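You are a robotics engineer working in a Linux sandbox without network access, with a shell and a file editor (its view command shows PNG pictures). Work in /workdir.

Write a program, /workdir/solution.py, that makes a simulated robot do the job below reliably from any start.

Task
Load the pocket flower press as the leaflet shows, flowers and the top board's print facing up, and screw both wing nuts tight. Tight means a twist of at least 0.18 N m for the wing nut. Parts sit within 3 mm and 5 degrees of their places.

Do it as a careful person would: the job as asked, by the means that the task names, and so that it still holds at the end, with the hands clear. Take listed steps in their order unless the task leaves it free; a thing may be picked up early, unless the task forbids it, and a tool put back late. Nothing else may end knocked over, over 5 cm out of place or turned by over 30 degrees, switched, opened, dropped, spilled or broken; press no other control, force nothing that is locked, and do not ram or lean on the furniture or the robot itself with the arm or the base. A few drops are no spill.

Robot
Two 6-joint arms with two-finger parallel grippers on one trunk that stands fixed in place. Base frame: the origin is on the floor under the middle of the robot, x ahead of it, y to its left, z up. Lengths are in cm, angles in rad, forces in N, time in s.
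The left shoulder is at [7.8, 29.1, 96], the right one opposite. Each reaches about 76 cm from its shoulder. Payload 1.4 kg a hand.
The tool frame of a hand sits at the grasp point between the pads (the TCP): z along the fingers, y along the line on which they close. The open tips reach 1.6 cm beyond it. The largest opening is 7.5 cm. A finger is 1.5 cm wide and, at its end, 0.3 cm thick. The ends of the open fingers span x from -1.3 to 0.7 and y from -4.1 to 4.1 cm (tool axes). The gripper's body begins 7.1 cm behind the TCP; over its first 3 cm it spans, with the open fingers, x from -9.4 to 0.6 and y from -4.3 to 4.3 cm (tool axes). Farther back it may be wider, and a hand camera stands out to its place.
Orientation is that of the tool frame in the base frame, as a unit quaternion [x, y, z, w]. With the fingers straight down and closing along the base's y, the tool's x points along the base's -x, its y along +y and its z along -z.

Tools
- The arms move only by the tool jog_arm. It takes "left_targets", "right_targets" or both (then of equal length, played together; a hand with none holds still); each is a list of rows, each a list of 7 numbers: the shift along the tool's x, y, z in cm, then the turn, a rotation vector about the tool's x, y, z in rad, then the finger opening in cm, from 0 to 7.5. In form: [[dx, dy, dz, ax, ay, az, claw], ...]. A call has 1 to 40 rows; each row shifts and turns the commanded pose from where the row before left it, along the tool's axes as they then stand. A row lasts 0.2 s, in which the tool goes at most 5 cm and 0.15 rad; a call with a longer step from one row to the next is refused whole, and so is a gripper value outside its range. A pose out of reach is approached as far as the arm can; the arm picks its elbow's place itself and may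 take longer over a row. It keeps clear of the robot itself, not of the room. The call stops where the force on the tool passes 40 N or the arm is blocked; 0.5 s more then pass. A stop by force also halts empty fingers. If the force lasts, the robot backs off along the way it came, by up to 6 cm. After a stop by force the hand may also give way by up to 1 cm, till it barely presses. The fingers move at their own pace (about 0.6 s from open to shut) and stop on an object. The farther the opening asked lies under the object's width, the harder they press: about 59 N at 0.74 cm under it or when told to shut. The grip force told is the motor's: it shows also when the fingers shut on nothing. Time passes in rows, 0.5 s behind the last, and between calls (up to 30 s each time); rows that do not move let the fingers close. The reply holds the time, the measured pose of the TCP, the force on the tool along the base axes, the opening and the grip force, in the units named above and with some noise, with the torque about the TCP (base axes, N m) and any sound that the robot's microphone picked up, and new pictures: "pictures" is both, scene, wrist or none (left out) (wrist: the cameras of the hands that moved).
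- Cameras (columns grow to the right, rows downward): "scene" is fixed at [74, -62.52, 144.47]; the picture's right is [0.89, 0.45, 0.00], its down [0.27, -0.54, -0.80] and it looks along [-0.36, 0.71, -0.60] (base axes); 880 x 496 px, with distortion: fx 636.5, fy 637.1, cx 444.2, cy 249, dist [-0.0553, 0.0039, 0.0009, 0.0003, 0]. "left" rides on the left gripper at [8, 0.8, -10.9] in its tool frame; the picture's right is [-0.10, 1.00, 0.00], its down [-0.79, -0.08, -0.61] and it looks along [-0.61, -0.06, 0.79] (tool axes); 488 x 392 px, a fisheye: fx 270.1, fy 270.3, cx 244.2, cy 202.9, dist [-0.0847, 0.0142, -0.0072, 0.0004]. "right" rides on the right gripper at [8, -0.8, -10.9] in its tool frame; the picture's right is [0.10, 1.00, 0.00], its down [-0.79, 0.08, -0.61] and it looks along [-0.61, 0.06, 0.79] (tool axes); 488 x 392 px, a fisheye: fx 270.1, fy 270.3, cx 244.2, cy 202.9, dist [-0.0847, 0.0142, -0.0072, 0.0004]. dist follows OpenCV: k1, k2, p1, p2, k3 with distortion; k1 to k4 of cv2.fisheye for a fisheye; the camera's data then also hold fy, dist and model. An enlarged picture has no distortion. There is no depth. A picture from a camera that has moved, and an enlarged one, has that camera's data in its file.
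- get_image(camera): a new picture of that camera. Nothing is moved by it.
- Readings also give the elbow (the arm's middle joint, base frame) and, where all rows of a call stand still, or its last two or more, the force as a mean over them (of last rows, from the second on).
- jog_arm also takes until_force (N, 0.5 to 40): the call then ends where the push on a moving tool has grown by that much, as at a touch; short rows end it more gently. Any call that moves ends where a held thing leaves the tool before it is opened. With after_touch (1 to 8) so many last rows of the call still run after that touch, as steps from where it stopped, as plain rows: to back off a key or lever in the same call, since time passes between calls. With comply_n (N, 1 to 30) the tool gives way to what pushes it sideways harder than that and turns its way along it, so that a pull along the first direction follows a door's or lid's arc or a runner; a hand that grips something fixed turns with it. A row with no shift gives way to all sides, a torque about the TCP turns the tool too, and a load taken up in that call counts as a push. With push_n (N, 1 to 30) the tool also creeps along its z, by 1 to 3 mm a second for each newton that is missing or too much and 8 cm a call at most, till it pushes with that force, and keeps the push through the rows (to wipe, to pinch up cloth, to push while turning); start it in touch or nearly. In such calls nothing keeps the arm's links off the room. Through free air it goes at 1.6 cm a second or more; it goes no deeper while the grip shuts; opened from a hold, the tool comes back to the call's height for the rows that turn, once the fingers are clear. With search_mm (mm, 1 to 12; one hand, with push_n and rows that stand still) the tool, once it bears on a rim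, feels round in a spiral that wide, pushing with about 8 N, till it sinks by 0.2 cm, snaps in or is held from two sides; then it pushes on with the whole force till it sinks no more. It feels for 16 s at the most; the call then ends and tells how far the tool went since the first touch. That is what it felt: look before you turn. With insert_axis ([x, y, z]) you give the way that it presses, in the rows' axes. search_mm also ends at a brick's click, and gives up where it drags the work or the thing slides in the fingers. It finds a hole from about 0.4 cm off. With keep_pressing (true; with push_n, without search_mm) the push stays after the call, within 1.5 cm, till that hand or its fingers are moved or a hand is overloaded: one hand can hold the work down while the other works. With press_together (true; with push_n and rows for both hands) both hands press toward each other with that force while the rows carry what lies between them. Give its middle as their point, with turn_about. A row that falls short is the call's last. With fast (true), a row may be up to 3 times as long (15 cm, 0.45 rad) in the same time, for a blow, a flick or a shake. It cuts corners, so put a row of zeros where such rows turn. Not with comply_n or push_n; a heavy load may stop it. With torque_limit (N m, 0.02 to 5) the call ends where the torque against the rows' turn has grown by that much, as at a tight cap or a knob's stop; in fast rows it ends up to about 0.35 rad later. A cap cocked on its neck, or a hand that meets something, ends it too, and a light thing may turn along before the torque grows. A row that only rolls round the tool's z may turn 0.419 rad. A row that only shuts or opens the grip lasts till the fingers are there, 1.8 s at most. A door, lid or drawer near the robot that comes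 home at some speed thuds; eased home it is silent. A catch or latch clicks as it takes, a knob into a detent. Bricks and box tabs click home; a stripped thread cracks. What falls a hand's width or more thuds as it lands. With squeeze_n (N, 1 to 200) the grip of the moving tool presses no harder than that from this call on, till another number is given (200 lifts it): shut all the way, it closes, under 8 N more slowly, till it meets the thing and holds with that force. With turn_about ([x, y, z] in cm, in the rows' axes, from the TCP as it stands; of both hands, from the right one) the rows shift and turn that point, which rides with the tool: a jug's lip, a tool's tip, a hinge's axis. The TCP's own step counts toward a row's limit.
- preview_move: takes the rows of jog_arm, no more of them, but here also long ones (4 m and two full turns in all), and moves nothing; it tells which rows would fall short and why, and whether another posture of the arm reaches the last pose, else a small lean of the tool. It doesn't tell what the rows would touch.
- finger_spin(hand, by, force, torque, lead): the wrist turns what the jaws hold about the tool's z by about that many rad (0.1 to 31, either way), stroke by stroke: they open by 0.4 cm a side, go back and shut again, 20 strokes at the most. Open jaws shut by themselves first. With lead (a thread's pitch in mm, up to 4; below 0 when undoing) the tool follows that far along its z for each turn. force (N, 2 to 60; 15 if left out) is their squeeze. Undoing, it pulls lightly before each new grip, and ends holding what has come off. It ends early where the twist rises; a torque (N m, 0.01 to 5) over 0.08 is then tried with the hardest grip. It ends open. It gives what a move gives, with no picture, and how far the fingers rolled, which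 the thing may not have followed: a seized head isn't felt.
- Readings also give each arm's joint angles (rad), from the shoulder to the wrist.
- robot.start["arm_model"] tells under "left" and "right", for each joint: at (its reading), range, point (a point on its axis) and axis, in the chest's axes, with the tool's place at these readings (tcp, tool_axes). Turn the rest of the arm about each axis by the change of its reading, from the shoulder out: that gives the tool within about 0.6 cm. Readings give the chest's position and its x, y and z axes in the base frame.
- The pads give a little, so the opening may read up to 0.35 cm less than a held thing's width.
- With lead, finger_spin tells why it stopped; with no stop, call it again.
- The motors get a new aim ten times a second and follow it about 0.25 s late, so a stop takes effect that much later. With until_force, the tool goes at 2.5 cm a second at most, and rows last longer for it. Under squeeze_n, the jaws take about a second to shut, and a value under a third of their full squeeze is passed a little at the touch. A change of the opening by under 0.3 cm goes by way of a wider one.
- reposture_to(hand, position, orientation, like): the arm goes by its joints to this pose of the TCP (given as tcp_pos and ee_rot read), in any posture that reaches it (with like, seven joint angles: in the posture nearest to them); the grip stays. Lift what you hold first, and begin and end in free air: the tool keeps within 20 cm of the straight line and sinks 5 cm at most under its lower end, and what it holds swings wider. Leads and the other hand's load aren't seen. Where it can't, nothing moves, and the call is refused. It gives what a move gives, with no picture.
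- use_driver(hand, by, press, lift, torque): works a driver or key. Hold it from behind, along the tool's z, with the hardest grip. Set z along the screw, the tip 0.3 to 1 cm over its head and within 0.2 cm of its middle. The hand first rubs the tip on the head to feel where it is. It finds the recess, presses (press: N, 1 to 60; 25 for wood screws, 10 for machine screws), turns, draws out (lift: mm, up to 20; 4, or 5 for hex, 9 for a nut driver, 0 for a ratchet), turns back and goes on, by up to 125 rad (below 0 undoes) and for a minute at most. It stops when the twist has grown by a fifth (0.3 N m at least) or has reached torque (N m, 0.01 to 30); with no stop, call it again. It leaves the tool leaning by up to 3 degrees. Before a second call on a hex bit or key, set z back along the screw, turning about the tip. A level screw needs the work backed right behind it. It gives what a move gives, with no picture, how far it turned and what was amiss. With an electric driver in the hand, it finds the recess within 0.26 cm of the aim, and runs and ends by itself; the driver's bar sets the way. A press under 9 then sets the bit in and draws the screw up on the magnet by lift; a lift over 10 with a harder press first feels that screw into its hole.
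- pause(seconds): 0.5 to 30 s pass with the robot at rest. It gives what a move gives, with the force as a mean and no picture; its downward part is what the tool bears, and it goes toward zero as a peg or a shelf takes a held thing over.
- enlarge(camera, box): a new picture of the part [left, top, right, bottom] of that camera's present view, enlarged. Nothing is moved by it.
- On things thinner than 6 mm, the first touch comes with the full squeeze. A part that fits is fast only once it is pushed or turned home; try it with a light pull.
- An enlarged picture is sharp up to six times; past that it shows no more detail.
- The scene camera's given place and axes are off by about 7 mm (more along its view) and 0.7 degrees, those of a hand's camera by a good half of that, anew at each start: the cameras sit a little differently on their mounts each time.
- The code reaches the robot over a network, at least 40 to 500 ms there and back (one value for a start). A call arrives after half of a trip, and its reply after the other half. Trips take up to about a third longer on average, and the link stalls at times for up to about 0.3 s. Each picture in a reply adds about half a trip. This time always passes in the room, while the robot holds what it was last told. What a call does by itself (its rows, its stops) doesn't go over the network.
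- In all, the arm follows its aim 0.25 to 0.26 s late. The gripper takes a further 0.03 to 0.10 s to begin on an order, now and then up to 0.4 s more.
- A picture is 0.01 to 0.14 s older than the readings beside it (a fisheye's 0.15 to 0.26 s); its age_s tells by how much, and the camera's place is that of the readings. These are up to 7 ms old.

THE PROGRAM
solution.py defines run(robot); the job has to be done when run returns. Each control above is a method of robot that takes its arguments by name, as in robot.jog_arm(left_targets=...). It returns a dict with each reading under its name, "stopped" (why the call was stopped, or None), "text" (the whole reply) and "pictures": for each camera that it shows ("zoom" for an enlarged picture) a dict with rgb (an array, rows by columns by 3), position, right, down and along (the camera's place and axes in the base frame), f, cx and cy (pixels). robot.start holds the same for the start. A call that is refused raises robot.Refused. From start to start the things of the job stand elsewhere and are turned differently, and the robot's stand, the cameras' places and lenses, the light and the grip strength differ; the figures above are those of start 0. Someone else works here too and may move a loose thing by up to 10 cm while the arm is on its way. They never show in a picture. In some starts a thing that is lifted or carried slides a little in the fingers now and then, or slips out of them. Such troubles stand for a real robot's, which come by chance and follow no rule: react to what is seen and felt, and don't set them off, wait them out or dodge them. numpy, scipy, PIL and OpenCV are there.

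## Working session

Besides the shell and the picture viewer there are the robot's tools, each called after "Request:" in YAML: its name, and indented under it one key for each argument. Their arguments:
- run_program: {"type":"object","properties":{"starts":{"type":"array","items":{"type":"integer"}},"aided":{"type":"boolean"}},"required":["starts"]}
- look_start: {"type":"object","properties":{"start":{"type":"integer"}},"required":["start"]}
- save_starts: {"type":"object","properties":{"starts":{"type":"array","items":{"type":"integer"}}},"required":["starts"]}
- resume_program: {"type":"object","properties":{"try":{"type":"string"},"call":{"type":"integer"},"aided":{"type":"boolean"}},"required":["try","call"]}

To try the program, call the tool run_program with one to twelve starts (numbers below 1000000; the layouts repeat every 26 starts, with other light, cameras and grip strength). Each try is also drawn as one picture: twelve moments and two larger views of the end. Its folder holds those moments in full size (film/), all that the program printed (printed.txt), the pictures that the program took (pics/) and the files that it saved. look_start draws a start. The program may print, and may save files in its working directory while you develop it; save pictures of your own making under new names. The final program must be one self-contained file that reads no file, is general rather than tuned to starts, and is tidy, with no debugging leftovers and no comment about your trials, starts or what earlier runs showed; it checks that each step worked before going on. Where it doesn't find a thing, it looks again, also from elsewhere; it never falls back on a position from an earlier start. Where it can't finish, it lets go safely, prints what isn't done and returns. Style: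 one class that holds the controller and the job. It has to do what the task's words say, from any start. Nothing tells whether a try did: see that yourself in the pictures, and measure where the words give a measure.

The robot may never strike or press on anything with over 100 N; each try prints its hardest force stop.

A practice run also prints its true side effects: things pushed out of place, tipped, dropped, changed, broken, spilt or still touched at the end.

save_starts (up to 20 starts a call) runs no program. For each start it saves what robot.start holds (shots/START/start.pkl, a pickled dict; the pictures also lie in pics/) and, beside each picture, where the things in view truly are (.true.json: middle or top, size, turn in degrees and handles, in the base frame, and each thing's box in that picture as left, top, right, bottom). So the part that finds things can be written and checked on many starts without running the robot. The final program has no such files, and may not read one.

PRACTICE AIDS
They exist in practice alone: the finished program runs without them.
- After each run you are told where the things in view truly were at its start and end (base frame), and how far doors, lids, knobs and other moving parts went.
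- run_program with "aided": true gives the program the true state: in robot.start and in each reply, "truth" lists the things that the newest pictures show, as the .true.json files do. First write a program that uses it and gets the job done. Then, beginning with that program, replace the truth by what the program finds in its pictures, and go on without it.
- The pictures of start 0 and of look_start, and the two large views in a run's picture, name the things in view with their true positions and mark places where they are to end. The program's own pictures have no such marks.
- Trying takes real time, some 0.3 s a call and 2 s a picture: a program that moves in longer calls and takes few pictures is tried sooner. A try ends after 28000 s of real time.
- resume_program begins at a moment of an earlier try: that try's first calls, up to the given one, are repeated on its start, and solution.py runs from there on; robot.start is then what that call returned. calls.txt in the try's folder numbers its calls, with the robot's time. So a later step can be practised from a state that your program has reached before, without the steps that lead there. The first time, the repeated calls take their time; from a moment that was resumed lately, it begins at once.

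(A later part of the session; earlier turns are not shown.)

```bash
cd /workdir && cat src/i_parts.py; cat dev/harness.py dev/e20.py dev/e21.py dev/build.sh
```

```text
    # ---- washers and nuts ------------------------------------------------------------------------------------

    @staticmethod
    def pinching(spot, heading, pitch):
        """The tool pose that has a spot between the ends of the pads."""
        pose = hand_pose((0, 0, 0), heading, pitch)
        return shifted(pose, spot - apply(pose, PINCH))

    def heading(self, arm):
        return yaw_of(self.tool(arm) @ frame(rotation=turn(UP * np.pi / 2))) - np.pi / 2

    def bolt_tip(self, end):
        return apply(self.press, (end * HOLE_X, 0, BOLT_HEIGHT))

    def note_tip(self, end, tip):
        self.note_press(shifted(self.press, tip - self.bolt_tip(end)))

    def sight_part(self, arm, kind, guess, doubt):
        """The pose of a standing washer or nut that is within about `doubt` of a guess, or None."""
        view = self.look(arm, apply(guess, drum(1.8 + 3 * doubt, -1.0, 1.2)))
        fit = fit_shape(view, PARTS[kind].shape, guess, [doubt] * 3 + [0.015, 0.015, 0.5 * doubt], (50, 12, 4))
        if fit.quality <= 0.65:
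            fits = [fit_shape(view, PARTS[kind].shape, guess @ frame(rotation=turn(np.array(tilt))), [0.4] * 3 + [0.25] * 3, (50, 16, 6, 4))
                    for tilt in ((0, 0, 0), (0.3, 0, 0), (-0.3, 0, 0), (0, 0.3, 0), (0, -0.3, 0))]
            fit = max(fits, key=lambda fit: fit.quality)
        if fit.quality > 0.65:
            return fit.pose
        parts = self.loose_parts(self.look(arm, apply(guess, drum(5.0, -1.0, 1.2))), kind, guess[:3, 3], 4.0)
        return min(parts, key=lambda part: np.linalg.norm((part.pose - guess)[:2, 3])).pose if parts else None

    def loose_parts(self, view, kind, middle, radius):
        """The washers or nuts that a picture shows round a point, but for those on the bolts."""
        return [part for part in find_parts(view, kind, middle, radius)
                if all(np.linalg.norm((part.pose[:3, 3] - self.bolt_tip(end))[:2]) > 0.9 for end in (-1, 1))
                and not (kind == "nut" and part.pose[2, 3] > self.bolt_tip(1)[2] - 0.6 and self.beside_bolt(part.pose))]

    def beside_bolt(self, pose):
        return min(np.linalg.norm((pose[:3, 3] - self.bolt_tip(end))[:2]) for end in (-1, 1)) < 3.0

    def search_parts(self, arm, kind, near):
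        """Look at the table patch by patch, outward from a point, until a washer or nut of this kind shows."""
        ring = [radius * np.array([np.cos(angle), np.sin(angle), 0]) for radius, count in ((0, 1), (13, 6), (25, 10))
                for angle in np.arange(count) * 2 * np.pi / count]
        for swing, spot in itertools.product((0.0, 0.5), np.r_[near[:2], TABLE + 1.6] + ring):
            bearing, distance = self.bearing(arm, spot)
            if not (28 < distance < 70 and -0.8 < bearing < 1.3):
                continue
            pose = self.viewpoint(arm, self.polar(arm, bearing, min(distance, 56), spot[2]), swing, 0.15, 0, 29, (-0.2, 0, 1))
            if pose is None:
                continue
            self.travel(arm, pose, OPEN)
            view = self.look(arm, spot + drum(10.0, -1.0, 1.0))
            self.loose = [part for other in PARTS for part in self.loose_parts(view, other, spot, 11.0)]
            if any(part.kind == kind for part in self.loose):
                return
        raise Unfinished(f"a {kind} was not found")

    def plan_pinch(self, arm, kind, pose, tip):
        """The heading and pitch with which to take a part so that it can also be set on its bolt, or None."""
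        spot, best = np.maximum(apply(pose, (0, 0, PARTS[kind].spot)), (-np.inf, -np.inf, TABLE + 0.55)), None
        bearing = self.bearing(arm, spot)[0]
        headings = yaw_of(pose) + np.arange(4) * np.pi / 2 if kind == "nut" else [bearing]
        for (quarter, heading), pitch in itertools.product(enumerate(headings), np.radians(range(12, 50, 3))):
            pick = self.pinching(spot, heading, pitch)
            at_pick = min(self.margin(arm, pick), self.margin(arm, shifted(pick, UP * 4)))
            at_bolt = self.margin(arm, self.pinching(tip + UP, self.bearing(arm, tip)[0], pitch))
            cost = np.degrees(pitch) + 60 * max(0.0, 0.5 - at_pick) + 60 * max(0.0, 0.8 - at_bolt) + 20 * (quarter % 2 == 0)
            if min(at_pick, at_bolt) > 0.05 and (best is None or cost < best.cost):
                best = Record(cost=cost, pose=pick, pitch=pitch, width=3.4 if quarter % 2 else PARTS[kind].width)
        return best

    def take_part(self, arm, kind, pose, tip):
        """Pinch a washer or nut and lift it. Returns whether it is in the fingers."""
        for height, doubt in ((4.0, 0.5), (0.0, 0.2), (0.0, 0.15), (0.0, 0.15)):
            grip = self.plan_pinch(arm, kind, pose, tip)
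            if grip is None:
                return False
            if height:
                self.travel(arm, shifted(grip.pose, UP * height), grip.width + 1.9)
            else:
                if self.tool(arm)[2, 3] > grip.pose[2, 3] + 1:
                    self.move(arm, shifted(grip.pose, UP * 2), shifted(grip.pose, UP * 0.2), pace=0.6)
                self.settle(arm, grip.pose, PINCH, (0.12, 0.1, 0.015, 0.03), 5)
            pose = self.sight_part(arm, kind, pose, doubt)
            if pose is None:
                self.let_go(arm, arm.opening)
                return False
            if np.abs(apply(inverse(self.tool(arm)) @ pose, (0, 0, PARTS[kind].spot)) - PINCH).max() < 0.2:
                break
        self.grip(arm, 0.0, PART_SQUEEZE)
        if not grip.width - 0.35 < arm.width < grip.width + 0.15:
            self.let_go(arm, grip.width + 1.9)
            return False
        here = self.tool(arm)
        arm.held = Record(kind=kind, pose=inverse(here) @ pose, origin=pose, bodies=PARTS[kind].bodies, width=grip.width)
        self.move(arm, shifted(here, UP * 1.2), shifted(here, UP * 4), pace=0.6)
        return True

    def tip_by_washer(self, view, tip, nut):
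        """A bolt's tip by the washer round it, which lies about where it did or has been drawn along under the nut."""
        proud = UP * (BOLT_HEIGHT - self.stack - WASHER)
        fits = [fit_shape(view, threaded_washer, frame(tip - proud), [0.4] * 3 + [0.01] * 3, (50, 12, 4)),
                fit_shape(view, threaded_washer, nut @ frame(UP * (0.13 - HUB) - proud), [0.3] * 3 + [0.03] * 3, (30, 10, 4))]
        if max(fit.quality for fit in fits) < 0.7:
            matches = match_shape(view, threaded_washer, tip - proud, 2.5, [np.eye(3)])
            fits += [fit_shape(view, threaded_washer, match.pose, [0.4] * 3 + [0.02] * 3, (30, 10, 4)) for match in matches[:2]]
        fit = max(fits, key=lambda fit: fit.quality)
        return apply(fit.pose, proud) if fit.quality > 0.6 else None

    def bare_tip(self, view, end, tip):
        """The tip of a bare bolt near `tip`, or None. Its distance shows poorly, so it is taken to keep its height."""
        guess = shifted(self.press, tip - self.bolt_tip(end))
        fit = fit_shape(view, self.press_outline, guess, [0.3, 0.3, 0.2, 0.01, 0.01, 0.01], (30, 10, 4))
        if fit.quality < 0.5:
            return None
        eye, seen = view.pose[:3, 3], apply(fit.pose, (end * HOLE_X, 0, BOLT_HEIGHT))
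        seen = eye + (seen - eye) * (tip - eye)[2] / (seen - eye)[2]
        bolt = fit_shape(view, bare_bolt, frame(seen), [0.3, 0.3, 0.01, 0.01, 0.01, 0.001], (40, 10, 4))
        return bolt.pose[:3, 3] if bolt.quality > 0.78 and bolt.shown > 0.95 else seen

    def see_part(self, arm, tip):
        """Measure how the part lies in the fingers. Returns the picture, which takes in the bolt, with the part masked."""
        held = arm.held
        guess = self.tool(arm) @ held.pose
        view = self.look(arm, np.vstack([apply(guess, drum(2.0, -1.0, 1.2)), tip + drum(1.8 if held.kind == "nut" else 3.0, -1.2, 0)]), mask_load=False)
        for spread, reaches in (([0.15] * 3 + [0.04] * 3, (16, 6, 4)), ([0.4] * 3 + [0.2] * 3, (50, 16, 4))):
            fit = fit_shape(view, PARTS[held.kind].shape, guess, spread, reaches)
            if fit.quality > 0.6:
                held.pose = inverse(view.tool) @ fit.pose
                break
        self.mask_load(arm, view)
        return view

    def thread_part(self, arm, end):
        """Set the held part on a bolt. Returns whether a washer is well over it, or a nut has taken the thread."""
        held, tip = arm.held, self.bolt_tip(end)
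        is_nut, mouth = held.kind == "nut", (0, 0, -PARTS[held.kind].height)
        heading, hover = self.bearing(arm, tip)[0], 1.4 if is_nut else 1.8

        def tool_for(height):
            yaw = heading + yaw_of(self.tool(arm) @ held.pose) - self.heading(arm)
            return level(tip + UP * (height - mouth[2]), yaw) @ inverse(held.pose)

        def gap():
            return apply(self.tool(arm) @ held.pose, mouth) - tip

        self.travel(arm, tool_for(hover))
        for attempt, aside in enumerate(PROBES * 2):
            view = self.see_part(arm, tip)
            seen = self.tip_by_washer(view, tip, view.tool @ held.pose) if is_nut else self.bare_tip(view, end, tip)
            if seen is None:
                self.move(arm, shifted(self.tool(arm), UP * 3))
                self.locate_press(arm)
                tip = self.bolt_tip(end)
                heading = self.bearing(arm, tip)[0] + 0.3 * (attempt % 3 - 1)
                self.travel(arm, tool_for(hover))
                continue
            tip, point = seen, apply(held.pose, mouth)
            self.note_tip(end, tip)
            lifted = tip[2] - self.bolt_tip(end)[2]
            if is_nut and gap()[2] < 0 and np.linalg.norm(gap()) < 0.3:
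                self.move(arm, shifted(self.tool(arm), -UP * lifted), pace=0.5)
                return True
            aside = turn(UP * heading) @ [*aside, 0]
            self.move(arm, shifted(tool_for(0.45), aside), pace=0.5)
            self.settle(arm, shifted(tool_for(0.3), aside), point, (0.05, 0.12, 0.02, 0.03), 7)
            self.feel_down(arm, point, gap()[2] + (0.6 if is_nut else 0.75), 0.1 + 0.04 * (attempt % 3), rows=20)
            if is_nut:
                pressed = self.aimed(arm)
                self.follow(arm, [self.wound(arm, pressed, apply(pressed, point), angle) for angle in np.arange(1, 8) * 0.07])
            else:
                self.see_part(arm, tip)
                if gap()[2] + min(lifted, 0.0) < -0.34 and np.linalg.norm(gap()[:2]) < 0.8:
                    return True
                tip = tip + UP * (np.clip(gap()[2] + lifted, -0.2, 0.25) - lifted)
            self.move(arm, shifted(self.tool(arm), UP * (1.0 if is_nut else hover)), pace=0.5)
        return False

    def part_is_on(self, arm, kind, end):
        """Whether a washer lies flat round this bolt, or a nut stands upright on it."""
        seat = shifted(self.press, self.bolt_tip(end) - self.press[:3, 3] + UP * (self.stack + WASHER - BOLT_HEIGHT))
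        for swing in (None, 0.5, -0.5):
            pose = swing and self.viewpoint(arm, seat[:3, 3], swing, 0.3, 0, 20)
            if pose is not None:
                self.travel(arm, pose)
            if kind == "nut":
                nut = self.sight_nut(arm, level(seat[:3, 3] + UP * 1.25, self.wings.get(end, 0.0)))[0]
                if nut is not None and np.linalg.norm((nut - seat)[:2, 3]) < 0.7:
                    return True
            else:
                view = self.look(arm, apply(seat, drum(3.0, -1.0, 1.0)))
                fit = fit_shape(view, threaded_washer, seat, [0.2, 0.2, 0.2, 0.01, 0.01, 0.01], (30, 10, 4))
                if fit.quality > 0.6 and np.abs((fit.pose - seat)[:3, 3]).max() < 0.5:
                    return True
        return False

    def put_on(self, kind, end):
        """Fetch a washer or nut and set it on the bolt at one end."""
        arm = self.right
        self.park(self.left)
        self.locate_press(arm)
        for _ in range(8):
            if not any(part.kind == kind for part in self.loose):
                self.search_parts(arm, kind, self.parts_near)
            part = max((part for part in self.loose if part.kind == kind), key=lambda part: part.merit)
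            self.loose, self.parts_near = [other for other in self.loose if other is not part], part.pose[:3, 3]
            try:
                if not self.take_part(arm, kind, part.pose, self.bolt_tip(end)):
                    self.loose = []
                    continue
                if not self.thread_part(arm, end):
                    self.put_back(arm)
            except Slipped:
                pass
            left_at = self.tool(arm) @ arm.held.pose
            self.wings[end] = yaw_of(left_at)
            self.let_go(arm, arm.held.width + 1.9)
            self.locate_press(arm)
            if self.beside_bolt(left_at) and self.part_is_on(arm, kind, end):
                self.washers.add(end)
                return
            self.loose, self.parts_near = [], left_at[:3, 3]
        raise Unfinished(f"a {kind} could not be set on its bolt")


# ================= development harness =================
import time, pickle, copy, traceback, os
np.set_printoptions(precision=2, suppress=True, linewidth=220)
D = np.radians
T0 = time.time()
LOG = open('log.txt', 'w')
class Rec:
    def __init__(s, robot): s.r = robot; s.start = robot.start; s.Refused = robot.Refused; s.log = []; s.n = 0; s.truth = robot.start.get('truth'); s.last = robot.start
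    def __getattr__(s, name):
        def f(**k):
            r = getattr(s.r, name)(**k); s.n += 1
            s.log.append(dict({a: b for a, b in r.items() if a not in ('pictures', 'text')}, call=(name, k), n=s.n))
            if 'clock' in r: s.last = r
            if r.get('truth'): s.truth = r['truth']
            ex = [l for l in r['text'].split('\n') if l and not l.startswith(('left', 'right_', 'right j', 'chest', 'clock', 'truth')) and 'times; it has' not in l and l != 'taken']
            if ex: print('   >>', s.n, name, ex, file=LOG)
            return r
        return f
def P(T): return '(%.2f %.2f %.2f | %.1f %.1f %.1f)' % (*T[:3, 3], *np.degrees([np.arcsin(T[2, 1]), -np.arcsin(T[2, 0]), yaw_of(T)]))
def F(d, k=range(6)): return '[' + ' '.join('%.1f' % (d[i] * (10 if i < 3 else 57.3)) for i in k) + ']'
_make_view = make_view
def make_view(picture):
    v = _make_view(picture); v.jpg = cv2.imencode('.jpg', picture['rgb'], [cv2.IMWRITE_JPEG_QUALITY, 95])[1]; return v
_fit_shape = fit_shape
def fit_shape(view, shape, guess, spread, reaches):
    f = _fit_shape(view, shape, guess, spread, reaches); who = '/'.join(x.name for x in traceback.extract_stack(limit=3)[:2]); s = Dev.it
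    if 'identify' not in who and 'find_parts' not in who:
        s.dev.fits.append(Record(n=s.robot.n, who=who, view=Record(**{**vars(view), 'image': None, 'rgb': view.jpg, 'hidden': None if view.hidden is None else cv2.imencode('.png', view.hidden.astype(np.uint8))[1]}), guess=guess, spread=spread, reaches=reaches, fit=Record(**{k: v.astype(np.float32) if k in ('outline', 'near') else v for k, v in vars(f).items() if k not in ('slopes', 'miss')})))
    return f
class Dev(FlowerPress):
    def __init__(s, robot, *saved):
        s.robot = Rec(robot); Dev.it = s
        s.restore(*saved) if saved else FlowerPress.__init__(s, s.robot)
        s.dev = Record(fits=[], points={}, settles=[], t0=time.process_time())
    def say(s, *a): print(s.robot.n, *a, flush=True, file=LOG)
    def settle(s, arm, goal, point=(0, 0, 0), *a, **k):
        n = s.robot.n; e0 = difference(goal @ frame(point), s.tool(arm) @ frame(point))
        r = FlowerPress.settle(s, arm, goal, point, *a, **k); e = difference(goal @ frame(point), s.tool(arm) @ frame(point))
        s.dev.settles.append((n, s.robot.n - n, r, e0, e)); return r
    def checkpoint(s, name):
        s.dev.points[name] = (s.robot.n, copy.deepcopy({k: v for k, v in vars(s).items() if k not in ('robot', 'dev')})); s.say('CP', name, 't%d wall%d' % (s.robot.last['clock'], time.time() - T0))
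    def restore(s, run, name):
        n, state = pickle.load(open(f'/workdir/runs/{run}/log.pkl', 'rb'))['points'][name]; vars(s).update(state); s.robot.n = n
    def true(s, name): return [t for t in s.robot.truth or [] if t['name'] == name]
    def save(s):
        print('cpu %.0f calls %d clock %.0f' % (time.process_time() - s.dev.t0, s.robot.n, s.robot.last['clock']))
        pickle.dump(dict(log=s.robot.log, fits=s.dev.fits, points=s.dev.points, settles=s.dev.settles), open('log.pkl', 'wb'))

def tru(s,name,near): return min(s.true(name) or [dict(centre=[0,0,0],yaw=0,tilt=0,foot_top_z=[0,0])],key=lambda t:np.linalg.norm(np.array(t['centre'])-near))
NOTES=[]
def short(x):
    if isinstance(x,np.ndarray) and x.shape==(4,4): return P(x)
    if isinstance(x,Record): return getattr(x,'side','rec')
    if isinstance(x,(float,np.floating)): return '%.2f'%x
    if isinstance(x,(tuple,list)): return '('+' '.join(map(short,x))+')'
    return str(x)
def traced(name,more=None,bad=None):
    inner=getattr(FlowerPress,name)
    def f(s,*a,**k):
        n=s.robot.n; k0=len(s.dev.fits)
        try: r=inner(s,*a,**k)
        except Slipped:
            s.say(name,'SLIPPED',short(a[0]),P(s.tool(a[0])),a[0].width); NOTES.append('slip:%s:%s@%d'%(name,a[0].held.kind,s.robot.n)); raise
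        s.say('%s<%d'%(name,n),*[short(x) for x in a if isinstance(x,(str,int,Record))],'->',short(r),'q',*['%.2f'%x.fit.quality for x in s.dev.fits[k0:][-3:]],more(s,r,*a) if more else '')
        if bad and bad(r): NOTES.append('%s@%d'%(name,s.robot.n))
        return r
    setattr(Dev,name,f)
no=lambda r: r is None or r is False or r is np.False_
traced('calibrate',lambda s,r,arm: '%s %s %s'%(P(s.press),np.degrees(arm.offsets),getattr(arm,'misfit','')),no)
traced('search'); traced('sight_card',None,lambda r: not r[1]); traced('take_card',lambda s,r,arm,k: arm.width,no)
traced('see_card',lambda s,r,arm,*a: P(arm.held.pose),no); traced('lower_card',lambda s,r,arm,goal,press: [F(h,[0,1,2]) for h in apply(inverse(press)@s.tool(arm)@arm.held.pose,box((-HOLE_X,HOLE_X),(0,),(-THICKNESS[arm.held.kind],)))-[[-HOLE_X,0,BOLT_HEIGHT],[HOLE_X,0,BOLT_HEIGHT]]]); traced('thread_card',None,no)
traced('find_press',lambda s,r,*a: P(s.press),no); traced('layer_is_on',None,no)
traced('search_parts',lambda s,r,*a: [(p.kind,p.pose[:3,3],round(float(p.merit),2)) for p in s.loose])
traced('sight_part',None,no); traced('take_part',lambda s,r,arm,*a: '%s p%d'%(arm.width,np.degrees(np.arcsin(-s.tool(arm)[2,0]))),no)
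gapf=lambda s,r,*a: r is not None and F((apply(s.tool(s.right)@s.right.held.pose,(0,0,-PARTS[s.right.held.kind].height))-r)@turn(UP*s.heading(s.right)),range(3))
traced('see_part',lambda s,r,arm,tip: gapf(s,tip)); traced('bare_tip',gapf,no); traced('tip_by_washer',gapf,no)
traced('thread_part',None,no); traced('part_is_on',None,no); traced('sight_nut',None,lambda r: r[0] is None); traced('hold_press',lambda s,r: s.left.width); traced('hold_nut',lambda s,r: '%s h%d'%(s.right.width,np.degrees(s.heading(s.right)))); traced('put_back'); traced('plan_hold',lambda s,r,*a: np.degrees([r.pitch,r.low])); traced('plan_swing',lambda s,r,*a: np.degrees([r.pitch,r.low,r.high]))
traced('turn_nut',lambda s,r,arm,nut,sw,tw,g: 'w%.2f gent%d to h%d T%.2f t%d'%(arm.width,g,np.degrees(s.heading(arm)),arm.twist,s.robot.last['clock'])); traced('screw',None,no); traced('slide_press')
def go(s,first,last=99):
    try:
        for i,(name,step) in enumerate(s.steps()):
            if first<=i<last: s.checkpoint('s%d'%i); step()
        s.checkpoint('end'); print('DONE',end=' ')
    except Unfinished as e: print('UNFINISHED',name,e,s.robot.n,end=' ')
    except Exception: print(traceback.format_exc()[-700:])
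    try: s.withdraw()
    finally: print(*NOTES[:14],end=' '); s.save()
def run(robot):
    s=Dev(robot); go(s,0)

def where(s,name): return ['%s t%s y%s'%(np.round(t['centre'],1),t.get('tilt'),t.get('yaw')) for t in s.true(name)]
def drops(s,k):
    """let parts go in the air to see how they land and whether they are found again"""
    s.survey(); arm=s.right; s.park(s.left); s.locate_press(arm); names={'washer':'thick washer','nut':'wing nut'}
    for j,kind in enumerate(('washer','nut','washer','nut')):
        try:
            s.checkpoint('d%d'%j); s.loose=[]; s.search_parts(arm,kind,s.polar(arm,0.33,49,TABLE))
            part=max((p for p in s.loose if p.kind==kind),key=lambda p:p.pose[2,3])
            if not s.take_part(arm,kind,part.pose,s.bolt_tip(1)): continue
            if j>1:
                here=s.tool(arm); goal=s.pinching(s.bolt_tip(1)+UP*4,s.bearing(arm,s.bolt_tip(1))[0],.4)
                s.travel(arm,frame(here[:3,3]+(goal-here)[:3,3]*(.15+.1*(k%5)),here[:3,:3]))
            at=s.tool(arm)@arm.held.pose; s.let_go(arm,arm.held.width+1.9); s.loose=[]
            s.look(arm); print('drop',kind,P(at),where(s,names[kind]))
            s.checkpoint('f%d'%j)
            try: s.search_parts(arm,kind,at[:3,3])
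            except Unfinished: print('  not found'); continue
            print('  found',[(p.kind,np.round(p.pose[:3,3],1).tolist()) for p in s.loose])
            part=min((p for p in s.loose if p.kind==kind),key=lambda p:p.pose[2,3])
            if kind=='washer':
                ok=s.take_part(arm,kind,part.pose,s.bolt_tip(1)); print('  retaken',ok)
                if ok: print('  threaded',s.thread_part(arm,1 if j else -1)); s.let_go(arm,4.1)
        except (Unfinished,Slipped) as e: print('  ended',repr(e))
def run(robot):
    s=Dev(robot); k=int(os.getcwd().split('start')[-1])
    if k<1000: return go(s,0)
    try: drops(s,k)
    except Exception: print(traceback.format_exc()[-700:])
    s.save()
#!/bin/sh
cd /workdir; cat src/[a-y]_*.py dev/harness.py dev/$1.py > solution.py; python -m py_compile solution.py
```

```bash
cd /workdir && cat src/j_screw.py
```

```text
    # ---- screwing --------------------------------------------------------------------------------------------

    def own_end(self, arm):
        """The end of the press that this arm works at while the other one holds."""
        near_left = min((-1, 1), key=lambda end: self.bearing(self.left, self.bolt_tip(end))[1])
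        return near_left if arm is self.left else -near_left

    def plan_swing(self, arm, end):
        """The pitch for work at a nut, and the headings between which the hand swings, clear of the other hand."""
        spot = self.bolt_tip(end) + UP * 0.7
        bearing, inward = self.bearing(arm, spot)[0], yaw_of(self.press) + (end > 0) * np.pi
        headings, best = bearing + np.radians(np.arange(-78, 79, 3)), None
        for pitch in np.radians(range(21 if arm is self.right else 30, 46, 3)):
            free = [heading for heading in headings
                    if abs(wrap(heading - inward)) < 2.38 and self.margin(arm, self.pinching(spot, heading, pitch)) > 0.22]
            merit = min(free[-1] - free[0], 1.9) - 0.5 * pitch if free else -np.inf
            if free and (best is None or merit > best.merit):
                low = max(min(bearing - 0.9, free[-1] - 1.9), free[0])
                best = Record(merit=merit, pitch=pitch, low=low, high=min(free[-1], low + 1.9))
        if best is None:
            raise Unfinished("a bolt lies out of reach")
        return best

    def sight_nut(self, arm, guess):
        """The pose of the nut that sits on a bolt about at `guess`, however it is turned, and its gap to the washer."""
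        view = self.look(arm, apply(guess, drum(3.0, -1.4, 1.2)))
        spread = [0.4, 0.4, 0.3, 0.015, 0.015, 0.2]
        fit = fit_shape(view, nut_shape, guess, spread, (60, 12, 4))
        if fit.quality < 0.65:
            matches = match_shape(view, nut_shape, guess[:3, 3], 2.0, PARTS["nut"].turns)
            fits = [fit_shape(view, nut_shape, match.pose, spread, (20, 8, 4)) for match in matches[:2]]
            fit = max(fits + [fit], key=lambda fit: fit.quality)
        if fit.quality < 0.55:
            return None, None
        nut = level(fit.pose[:3, 3], yaw_of(fit.pose))
        for body in PARTS["nut"].bodies:
            cover(view, apply(nut, body))
        washer = fit_shape(view, lambda eye: drum_edges(eye, WASHER_RADIUS, WASHER), shifted(nut, -UP * (HUB + 0.15)),
                          [0.03, 0.03, 0.3, 0.005, 0.005, 0.01], (40, 10, 4))
        return nut, (nut[2, 3] - HUB - washer.pose[2, 3] if washer.quality > 0.5 else None)

    def reach_nut(self, arm, end, swing):
        """Bring the open hand over the nut at one end. Returns the nut's pose and gap, or None if none shows there."""
        guess = level(self.bolt_tip(end) + UP * 0.45, self.wings.get(end, 0.0))
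        for share in (0.5, 0.8, 0.2):
            self.travel(arm, self.pinching(guess[:3, 3] + UP * 3.6, swing.low + share * (swing.high - swing.low), swing.pitch), NUT_OPEN)
            nut, gap = self.sight_nut(arm, guess)
            if nut is not None:
                return nut, gap
        return None, None

    @staticmethod
    def by_tips(nut, heading):
        """Whether fingers at this heading close on the tips of the wings rather than on the hub."""
        return bool(abs(wrap(heading - yaw_of(nut), np.pi)) > np.pi / 4)

    def ring_nut(self, arm, nut, gap, swing):
        """Open the fingers, swing them back round the nut and look at it again. Returns its pose and gap."""
        def around(heading):
            height = 0.5 if self.by_tips(nut, heading) else 0.18 - 0.5 * np.clip(gap, 0, 0.4)
            return self.pinching(nut[:3, 3] + UP * height, heading, swing.pitch)

        def square_to_wings():
            return np.clip(swing.high + 0.25 - (swing.high + 0.25 - yaw_of(nut)) % (np.pi / 2), swing.low, swing.high)

        heading = square_to_wings()
        turned, here = wrap(heading - self.heading(arm)), apply(self.tool(arm), PINCH)
        way = apply(around(heading), PINCH) - here
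        shares = np.linspace(0, 1, int(max(abs(turned) / 0.13, np.linalg.norm(way) / 0.5)) + 2)[1:]
        poses = [self.pinching(here + way * share, heading - turned * (1 - share), swing.pitch) for share in shares]
        aims = self.led(arm.read, [joints_for(arm, pose)[0] - arm.offsets for pose in poses])
        self.jog(arm, [arm.aim] + aims + [aims[-1], joints_for(arm, poses[-1])[0] - arm.offsets], NUT_OPEN)
        self.trim(arm)
        for _ in range(3):
            nut, seen = self.sight_nut(arm, nut)
            if nut is None:
                return None, gap
            gap = gap if seen is None else (seen + gap) / 2
            heading = square_to_wings()
            if abs(wrap(heading - self.heading(arm))) > 0.4:
                self.move(arm, around(heading), pace=0.8)
                continue
            far = np.linalg.norm((around(heading) - self.tool(arm))[:3, 3]) > 1.0
            self.settle(arm, around(heading), PINCH, (0.15, 0.13, 0.03, 0.08) if gap < NEARLY_DOWN else (0.3, 0.2, 0.05, 0.15), 4)
            if not far:
                break
        return nut, gap

    def holds_nut(self, arm, nut):
        return abs(arm.width - (3.25 if self.by_tips(nut, self.heading(arm)) else 1.25)) < 0.25

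    def turn_nut(self, arm, nut, swing, twist, gently):
        """Grip the nut and turn it clockwise to the end of the swing. Returns whether it bore the twist."""
        def joints_at(angle):
            return self.wound(arm, start, nut[:3, 3], angle) + slack

        if gently:
            self.grip(arm, 0.0, 200)
            if not self.holds_nut(arm, nut):
                return False
        start, slack, first = self.tool(arm), arm.read - self.linked(arm), self.heading(arm)
        angle = max(wrap(first - swing.low), 0.05)
        path = [joints_at(share) for share in np.linspace(0, angle, int(angle / (0.05 if gently else 0.13)) + 2)[1:]]
        aims = [arm.aim] + self.led(arm.read, path)
        if self.jog(arm, aims, 0.0, squeeze_n=200, torque_limit=0.22 if gently else 0.45) and arm.twist < 0.22:
            return False
        turned, borne = wrap(first - self.heading(arm)), 0
        for _ in range(30):
            if arm.twist < twist:
                turned += np.clip((twist + 0.08 - arm.twist) / (8.0 if arm is self.right else 4.0), 0.01, 0.07)
            if arm.width < 1.0 or wrap(swing.low - self.heading(arm)) > 0.1 or turned > angle + 0.6:
                break
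            if not self.jog(arm, self.led(path[0], [joints_at(turned)]) * 4):
                break
            borne = borne + 1 if arm.twist > twist else 0
            if borne == 2:
                break
        self.jog(arm, [arm.read] * 3)
        return borne == 2

    def screw(self, arm, twist):
        """Run the nut at this arm's end down by quarter turns. Returns whether it ends tight on its washer."""
        end = self.own_end(arm)
        swing, place = self.plan_swing(arm, end), self.bolt_tip(end)
        nut, gap, tight = None, 0.0, False
        for _ in range(40):
            if nut is None:
                nut, seen = self.reach_nut(arm, end, swing)
                gap = gap if seen is None else seen
            if nut is None or np.linalg.norm((nut[:3, 3] - place)[:2]) > 3.5:
                break
            nut, gap = self.ring_nut(arm, nut, gap, swing)
            if nut is None:
                self.let_go(arm, NUT_OPEN)
                continue
            first = self.heading(arm)
            tight = self.turn_nut(arm, nut, swing, twist, gap < NEARLY_DOWN) and gap < 2 * NEARLY_DOWN
            turned = wrap(first - self.heading(arm))
            nut, gap = level(nut[:3, 3], yaw_of(nut) - turned), gap - LEAD * turned / (2 * np.pi)
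            self.wings[end] = yaw_of(nut)
            self.note_tip(end, nut[:3, 3])
            if tight:
                break
        self.let_go(arm, NUT_OPEN)
        return tight

    def hold_press(self):
        """Take the top board by its sides with the left hand."""
        arm = self.left
        for _ in range(3):
            self.locate_press(arm)
            grip = self.facing(arm, self.press) @ self.holding(np.array([-5.6, 0, self.stack - 0.3]), 0.62, 0.45)
            self.travel(arm, shifted(grip, UP * 5), OPEN)
            self.move(arm, grip, pace=0.5)
            self.settle(arm, grip, tolerance=(0.12, 0.12, 0.02, 0.015), tries=5)
            self.grip(arm, 0.0, HOLD_SQUEEZE)
            if abs(arm.width - WIDTH) < 0.3:
                return
            self.let_go(arm)
        raise Unfinished("the press could not be held")

    def plan_hold(self, arm, end, nut):
        """The pitch and heading at which to hold a nut; a grip on its hub is askew, so that the wings bear at once."""
        inward, spot = yaw_of(self.press) + (end > 0) * np.pi, nut[:3, 3] + UP * 0.3
        grips = [(np.pi / 2, 0.0), (np.pi / 2 - 0.15, 1.0), (np.pi / 2 + 0.15, 1.0), (0.3, 1.6), (0.0, 3.0), (-0.3, 4.0)]
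        headings = [(inward + wrap(yaw_of(nut) + skew + half - inward), cost) for skew, cost in grips for half in (0, np.pi)]
        choices = [Record(cost=cost + abs(heading - inward) + 3 * pitch, pitch=pitch, low=heading, high=heading)
                   for heading, cost in headings for pitch in (0.6, 0.7, 0.8, 0.9)
                   if abs(heading - inward) < 2.2 and self.margin(arm, self.pinching(spot, heading, pitch)) > 0.12]
        if not choices:
            raise Unfinished("the tight nut cannot be held")
        return min(choices, key=lambda choice: choice.cost)

    def hold_nut(self):
        """Take the tight nut at the right hand's end."""
        arm = self.right
        for _ in range(3):
            self.locate_press(arm)
            end = self.own_end(arm)
            nut = self.reach_nut(arm, end, self.plan_swing(arm, end))[0]
            if nut is not None:
                hold = self.plan_hold(arm, end, nut)
                self.move(arm, self.pinching(nut[:3, 3] + UP * 3.0, hold.low, hold.pitch))
                nut = self.ring_nut(arm, nut, 0.0, hold)[0]
            if nut is not None:
                self.grip(arm, 0.0, 200)
                if self.holds_nut(arm, nut):
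                    return
            self.let_go(arm, NUT_OPEN)
        raise Unfinished("the press could not be held")

    def tighten(self, arm, twist):
        """Screw the nut at this arm's end tight while the other hand keeps the press from turning."""
        helper = self.right if arm is self.left else self.left
        for _ in range(4):
            self.park(helper)
            self.locate_press(arm)
            press = self.press
            self.park(arm)
            if helper is self.left:
                self.hold_press()
            else:
                self.hold_nut()
            self.press = press
            tight = self.screw(arm, twist)
            self.park(arm)
            self.let_go(helper, OPEN if helper is self.left else NUT_OPEN)
            if tight:
                return self.park(helper)
        raise Unfinished("a wing nut could not be screwed tight")
```

```bash
cd /workdir && cat src/a_geom.py | sed -n 1,75p; cat src/d_shapes.py; cat dev/sub.py
```

```text
import itertools
from types import SimpleNamespace as Record

import cv2
import numpy as np
from scipy import ndimage
from scipy.optimize import least_squares
from scipy.spatial.transform import Rotation

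UP = np.array([0.0, 0.0, 1.0])
JOINTS = [0, 1, 3, 4, 5, 6]


def unit(v):
    return v / np.maximum(np.linalg.norm(v, axis=-1, keepdims=True), 1e-12)


def wrap(angle, period=2 * np.pi):
    return (angle + period / 2) % period - period / 2


def turn(vector):
    """Rotation matrix of a rotation vector."""
    return cv2.Rodrigues(np.asarray(vector, float))[0]


def turn_vector(matrix):
    return Rotation.from_matrix(matrix).as_rotvec()


def frame(position=(0, 0, 0), rotation=None):
    pose = np.eye(4)
    pose[:3, 3] = position
    if rotation is not None:
        pose[:3, :3] = rotation
    return pose


def inverse(pose):
    return frame(-pose[:3, :3].T @ pose[:3, 3], pose[:3, :3].T)


def apply(pose, points):
    return np.asarray(points, float) @ pose[:3, :3].T + pose[:3, 3]


def level(position, yaw):
    return frame(position, turn(UP * yaw))


def yaw_of(pose):
    return np.arctan2(pose[1, 0], pose[0, 0])


def shifted(pose, offset):
    return frame(pose[:3, 3] + offset, pose[:3, :3])


def nudged(pose, step):
    return pose @ frame(step[:3], turn(step[3:]))


def step_between(pose, other):
    """The shift and turn, in the first pose's own axes, that lead to the other."""
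    step = inverse(pose) @ other
    return np.r_[step[:3, 3], turn_vector(step[:3, :3])]


def difference(goal, pose):
    """The shift and turn, in base axes, that lead from a pose to its goal."""
    return np.r_[goal[:3, 3] - pose[:3, 3], turn_vector(goal[:3, :3] @ pose[:3, :3].T)]


def hand_pose(position, heading=0.0, pitch=0.0, roll=0.0):
    """Tool pose with the fingers down, leaning by `pitch` toward `heading`, the camera behind them."""


# The kit's measures in cm. Each shape's origin is the middle of its top face, x along its length.
TABLE = 76.0
LENGTH, WIDTH = 16.0, 5.2
HOLE_X, HOLE_RADIUS = 6.6, 0.385
BASE_TOP, BASE_PLATE, BOLT_HEIGHT, BOLT_RADIUS = 2.2, 1.4, 3.6, 0.3
REST_HEIGHT = 1.6
THICKNESS = {"fern": 0.4, "vent": 0.4, "daisy": 0.4, "board": 1.0}
FACES = {"fern": "fern", "vent": "plain", "daisy": "daisy", "board": "board"}
LAYERS = ["fern", "vent", "daisy", "vent", "board"]
BOARD_ON = 2.0                                                  # a stack higher than this has the top board on it
WOOD_BEVEL, CARD_BEVEL = 0.1, 0.02
WASHER, WASHER_RADIUS = 0.4, 1.1
HUB, HUB_RADIUS, WING_HALF = 0.8, 0.68, 0.14
WING = np.array([(0.62, -0.65), (1.1, -0.37), (1.69, 0.31), (1.63, 0.9), (1.4, 1.07), (1.08, 1.02), (0.88, 0.9), (0.55, 0.0)])
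SIDE_LEAFLETS = np.array([[(1.98, 0.3), (2.16, 0.6), (2.14, 1.15), (2.0, 1.47), (1.67, 1.39), (1.24, 1.02), (1.1, 0.55), (1.2, 0.2)],
                          [(3.39, 0.73), (3.42, 1.15), (3.28, 1.61), (2.85, 1.46), (2.5, 1.15), (2.34, 0.79), (2.34, 0.46), (2.45, 0.28)]])
TIP_LEAFLET = np.array([(3.48, -0.46), (3.7, -0.5), (4.38, -0.26), (4.7, 0.08), (4.34, 0.48), (4.04, 0.66), (3.76, 0.72), (3.46, 0.62)])
LEAF_SPOTS, BARE_SPOTS = [(1.6, 0.75), (2.95, 0.9), (3.9, 0.0)], [(0.0, 0.9), (0.5, 1.3), (4.3, 1.3), (4.9, 0.8)]


def bolt_shape(eye, x, bare_from=0.0, weight=2.0):
    foot = np.array([x, 0.0, bare_from])
    tip = np.array([x, 0.0, BOLT_HEIGHT])
    away = tip - eye
    steep = abs(away[2]) > np.hypot(*away[:2])
    edges = [arc(tip - UP * 0.1, BOLT_RADIUS, 20, 0, weight, facing=away) if steep
             else arc(tip, BOLT_RADIUS - 0.1, 16, 0, weight, facing=away, limit=0.4)]
    if np.hypot(*away[:2]) > 0.12 * abs(away[2]) and bare_from < BOLT_HEIGHT - 0.3:
        edges.append(cylinder_sides(eye, foot, BOLT_RADIUS, BOLT_HEIGHT - 0.1 - bare_from, weight / 2))
    return np.vstack(edges)


def bare_bolt(eye):
    """The end of a bolt, with the origin at its tip."""
    return np.vstack([cylinder_sides(eye, -UP, BOLT_RADIUS, 0.85, 1.0, 0.07), arc(np.zeros(3), 0.19, 20)])


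def sprig_edges():
    """The outline of the two sprigs printed on the top board."""
    sprig = np.pad([*SIDE_LEAFLETS, *(SIDE_LEAFLETS[:, ::-1] * [1, -1]), TIP_LEAFLET], ((0, 0), (0, 0), (0, 1)))
    leaflets = np.vstack([sprig, -sprig])
    starts, ends = leaflets[:, :-1].reshape(-1, 3), leaflets[:, 1:].reshape(-1, 3)
    tangents = unit(ends - starts)
    return np.hstack([(starts + ends) / 2, tangents, np.cross(tangents, UP), np.tile([0.0, 1.5], (len(starts), 1))])


def press_shape(eye, top=np.eye(4), lid=True, washers=()):
    """The base with its feet and bolts, a stack on it whose top face lies at `top`, and washers at these ends."""
    stack = top[2, 3]
    plate = slab(eye - UP * stack, LENGTH, WIDTH, BASE_PLATE + stack, WOOD_BEVEL if stack < 0.1 or stack > BOARD_ON else CARD_BEVEL)
    upper = plate[:, 2] > -0.15
    feet = np.vstack([moved(slab(eye - foot, 2.2, 7.2, BASE_TOP - BASE_PLATE, WOOD_BEVEL, 0.2), frame(foot))
                      for foot in (np.array([x, 0.0, -BASE_PLATE]) for x in (-HOLE_X, HOLE_X))])
    body = prism([(-8.15, -2.75), (8.15, -2.75), (8.15, 2.75), (-8.15, 2.75)], -BASE_PLATE - 0.1, stack)
    edges = [moved(plate[upper & lid], top), moved(plate[~upper], frame(UP * stack)), unhidden(feet, eye, body) * np.r_[np.ones(10), 0.7]]
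    if lid and stack > BOARD_ON:
        edges.append(moved(sprig_edges(), top))
    for end in (-1, 1):
        seat = np.array([end * HOLE_X, 0, stack + WASHER])
        edges.append(arc(seat, WASHER_RADIUS, 30, 0, 1.5, facing=eye - seat, limit=-0.3) if end in washers
                     else bolt_shape(eye, end * HOLE_X, stack))
    return np.vstack(edges)


def card_shape(eye, thickness=0.4, holes=(-HOLE_X, HOLE_X)):
    rims = [arc(np.array([x, 0.0, 0.0]), HOLE_RADIUS, 20, 0, 1.5, sense=-1) for x in holes]
    return np.vstack([slab(eye, LENGTH, WIDTH, thickness, WOOD_BEVEL if thickness > 0.5 else CARD_BEVEL), *rims])


def drum(radius, low, high, count=12):
    return np.vstack([arc(UP * height, radius, count)[:, :3] for height in (low, high)])


def drum_edges(eye, radius, height):
    return np.vstack([arc(np.zeros(3), radius, 48, 0, 0.8), arc(-UP * height, radius, 48, 0, 0.5, facing=eye, limit=0.3),
                      cylinder_sides(eye, -UP * height, radius, height, 0.7, 0.12)])


def washer_shape(eye):
    return np.vstack([drum_edges(eye, WASHER_RADIUS, WASHER), arc(np.zeros(3), 0.35, 16, 0, 1.5, sense=-1)])


def threaded_washer(eye):
    """A washer with the bolt standing in its hole."""
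    return unhidden(drum_edges(eye, WASHER_RADIUS, WASHER), eye, prism(drum(BOLT_RADIUS + 0.05, 0, 0)[:12, :2], 0, 0.65))


def nut_shape(eye):
    """A wing nut; its origin is the middle of the hub's top, its x along the wings."""
    edges = [drum_edges(eye, HUB_RADIUS, HUB), arc(np.zeros(3), 0.33, 16, 0, 1.5, sense=-1)]
    bodies = [prism(drum(HUB_RADIUS - 0.02, 0, 0)[:12, :2], 0.02 - HUB, -0.02)]
    near = np.copysign(WING_HALF, eye[1])
    for corners in (WING, WING[::-1] * [-1, 1]):
        planes = prism(corners, -WING_HALF, WING_HALF, (0, 2, 1))
        bodies.append(planes - [0, 0, 0, 0.02])
        for a, b, plane in zip(corners, np.roll(corners, -1, 0), planes):
            lit = plane[:3] @ eye > plane[3]
            edges += [line((a[0], y, a[1]), (b[0], y, b[1]), plane[:3], 0, weight, 0.11)
                      for y, weight in ([(near, 0.5), (-near, 1.0)] if lit else [(near, 1.0)])]
    return unhidden(np.vstack(edges), eye, *bodies)


def finger_shape(opening):
    """The fingers' outline in the tool frame, as the hand's camera sees it."""
    edges = []
    for side in (1, -1):
        def at(x, out, z):
            return x, side * (opening / 2 + out), z
        edges += [line(at(0.7, 0.215, 0.8), at(0.7, 0.5, -0.8), (0, side, 0), 0.0, 1, 0.11),
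                  line(at(0.7, 0.69, -1.6), at(0.7, 2.02, -4.8), (0, side, 0), 0.3, 1, 0.19),
                  line(at(-1.346, 0, 0.8), at(-3.689, 0, -2.8), (0, -side, 0), 0.0, 1, 0.15),
                  line(at(0.7, -0.05, 1.17), at(0.7, 0.2, 1.17), (0, 0, 1), 0.0, 1, 0.049)]
    return np.vstack(edges)


def hand_bodies(opening, margin):
    """Convex bodies in the tool frame that enclose the fingers and the gripper's front."""
    bodies = [box((-9.4, 0.7), (-6.3, 6.3), (-6.3 + margin, -11.0))]
    for side in (1, -1):
        inner = opening / 2 - margin
        rings = [box((-back - margin, 0.7 + margin), (side * inner, side * (opening / 2 + out + margin)), (z,))
                 for back, out, z in ((0.7, 0.3, 1.5 + margin), (2.8, 0.6, -1.3), (6.0, 2.3, -5.2), (7.0, 2.3, -7.0))]
        bodies += [np.vstack(pair) for pair in zip(rings, rings[1:])]
    return bodies


# A small part's outline, its origin's height over its underside, the height at which it is pinched, its width there,
# the ways it may be turned, and its bulk.
PARTS = {"washer": Record(shape=washer_shape, height=WASHER, spot=-WASHER / 2, width=2 * WASHER_RADIUS,
                          turns=[np.eye(3)] + [turn(axis) for axis in arc(np.zeros(3), 0.5, 8)[:, :3]], bodies=[drum(1.2, -0.45, 0.05)]),
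         "nut": Record(shape=nut_shape, height=HUB, spot=0.0, width=2 * HUB_RADIUS, turns=[turn(UP * np.pi * k / 14) for k in range(14)],
                       bodies=[drum(0.76, -0.85, 0.05)] + [
                           np.array([(side * x * 1.04, y, z) for x, z in WING for y in (-0.22, 0.22)]) for side in (1, -1)])}
def sub(p,*pairs):
    p='/workdir/'+p; s=open(p).read()
    for a,b in zip(pairs[::2],pairs[1::2]):
        assert s.count(a)==1,(p,a,s.count(a))
        s=s.replace(a,b)
    open(p,'w').write(s)
def swap(p,first,after,new):
    p='/workdir/'+p; s=open(p).read(); a=s.index(first); b=s.index(after,a+1) if after else len(s)
    open(p,'w').write(s[:a]+new+s[b:])
```

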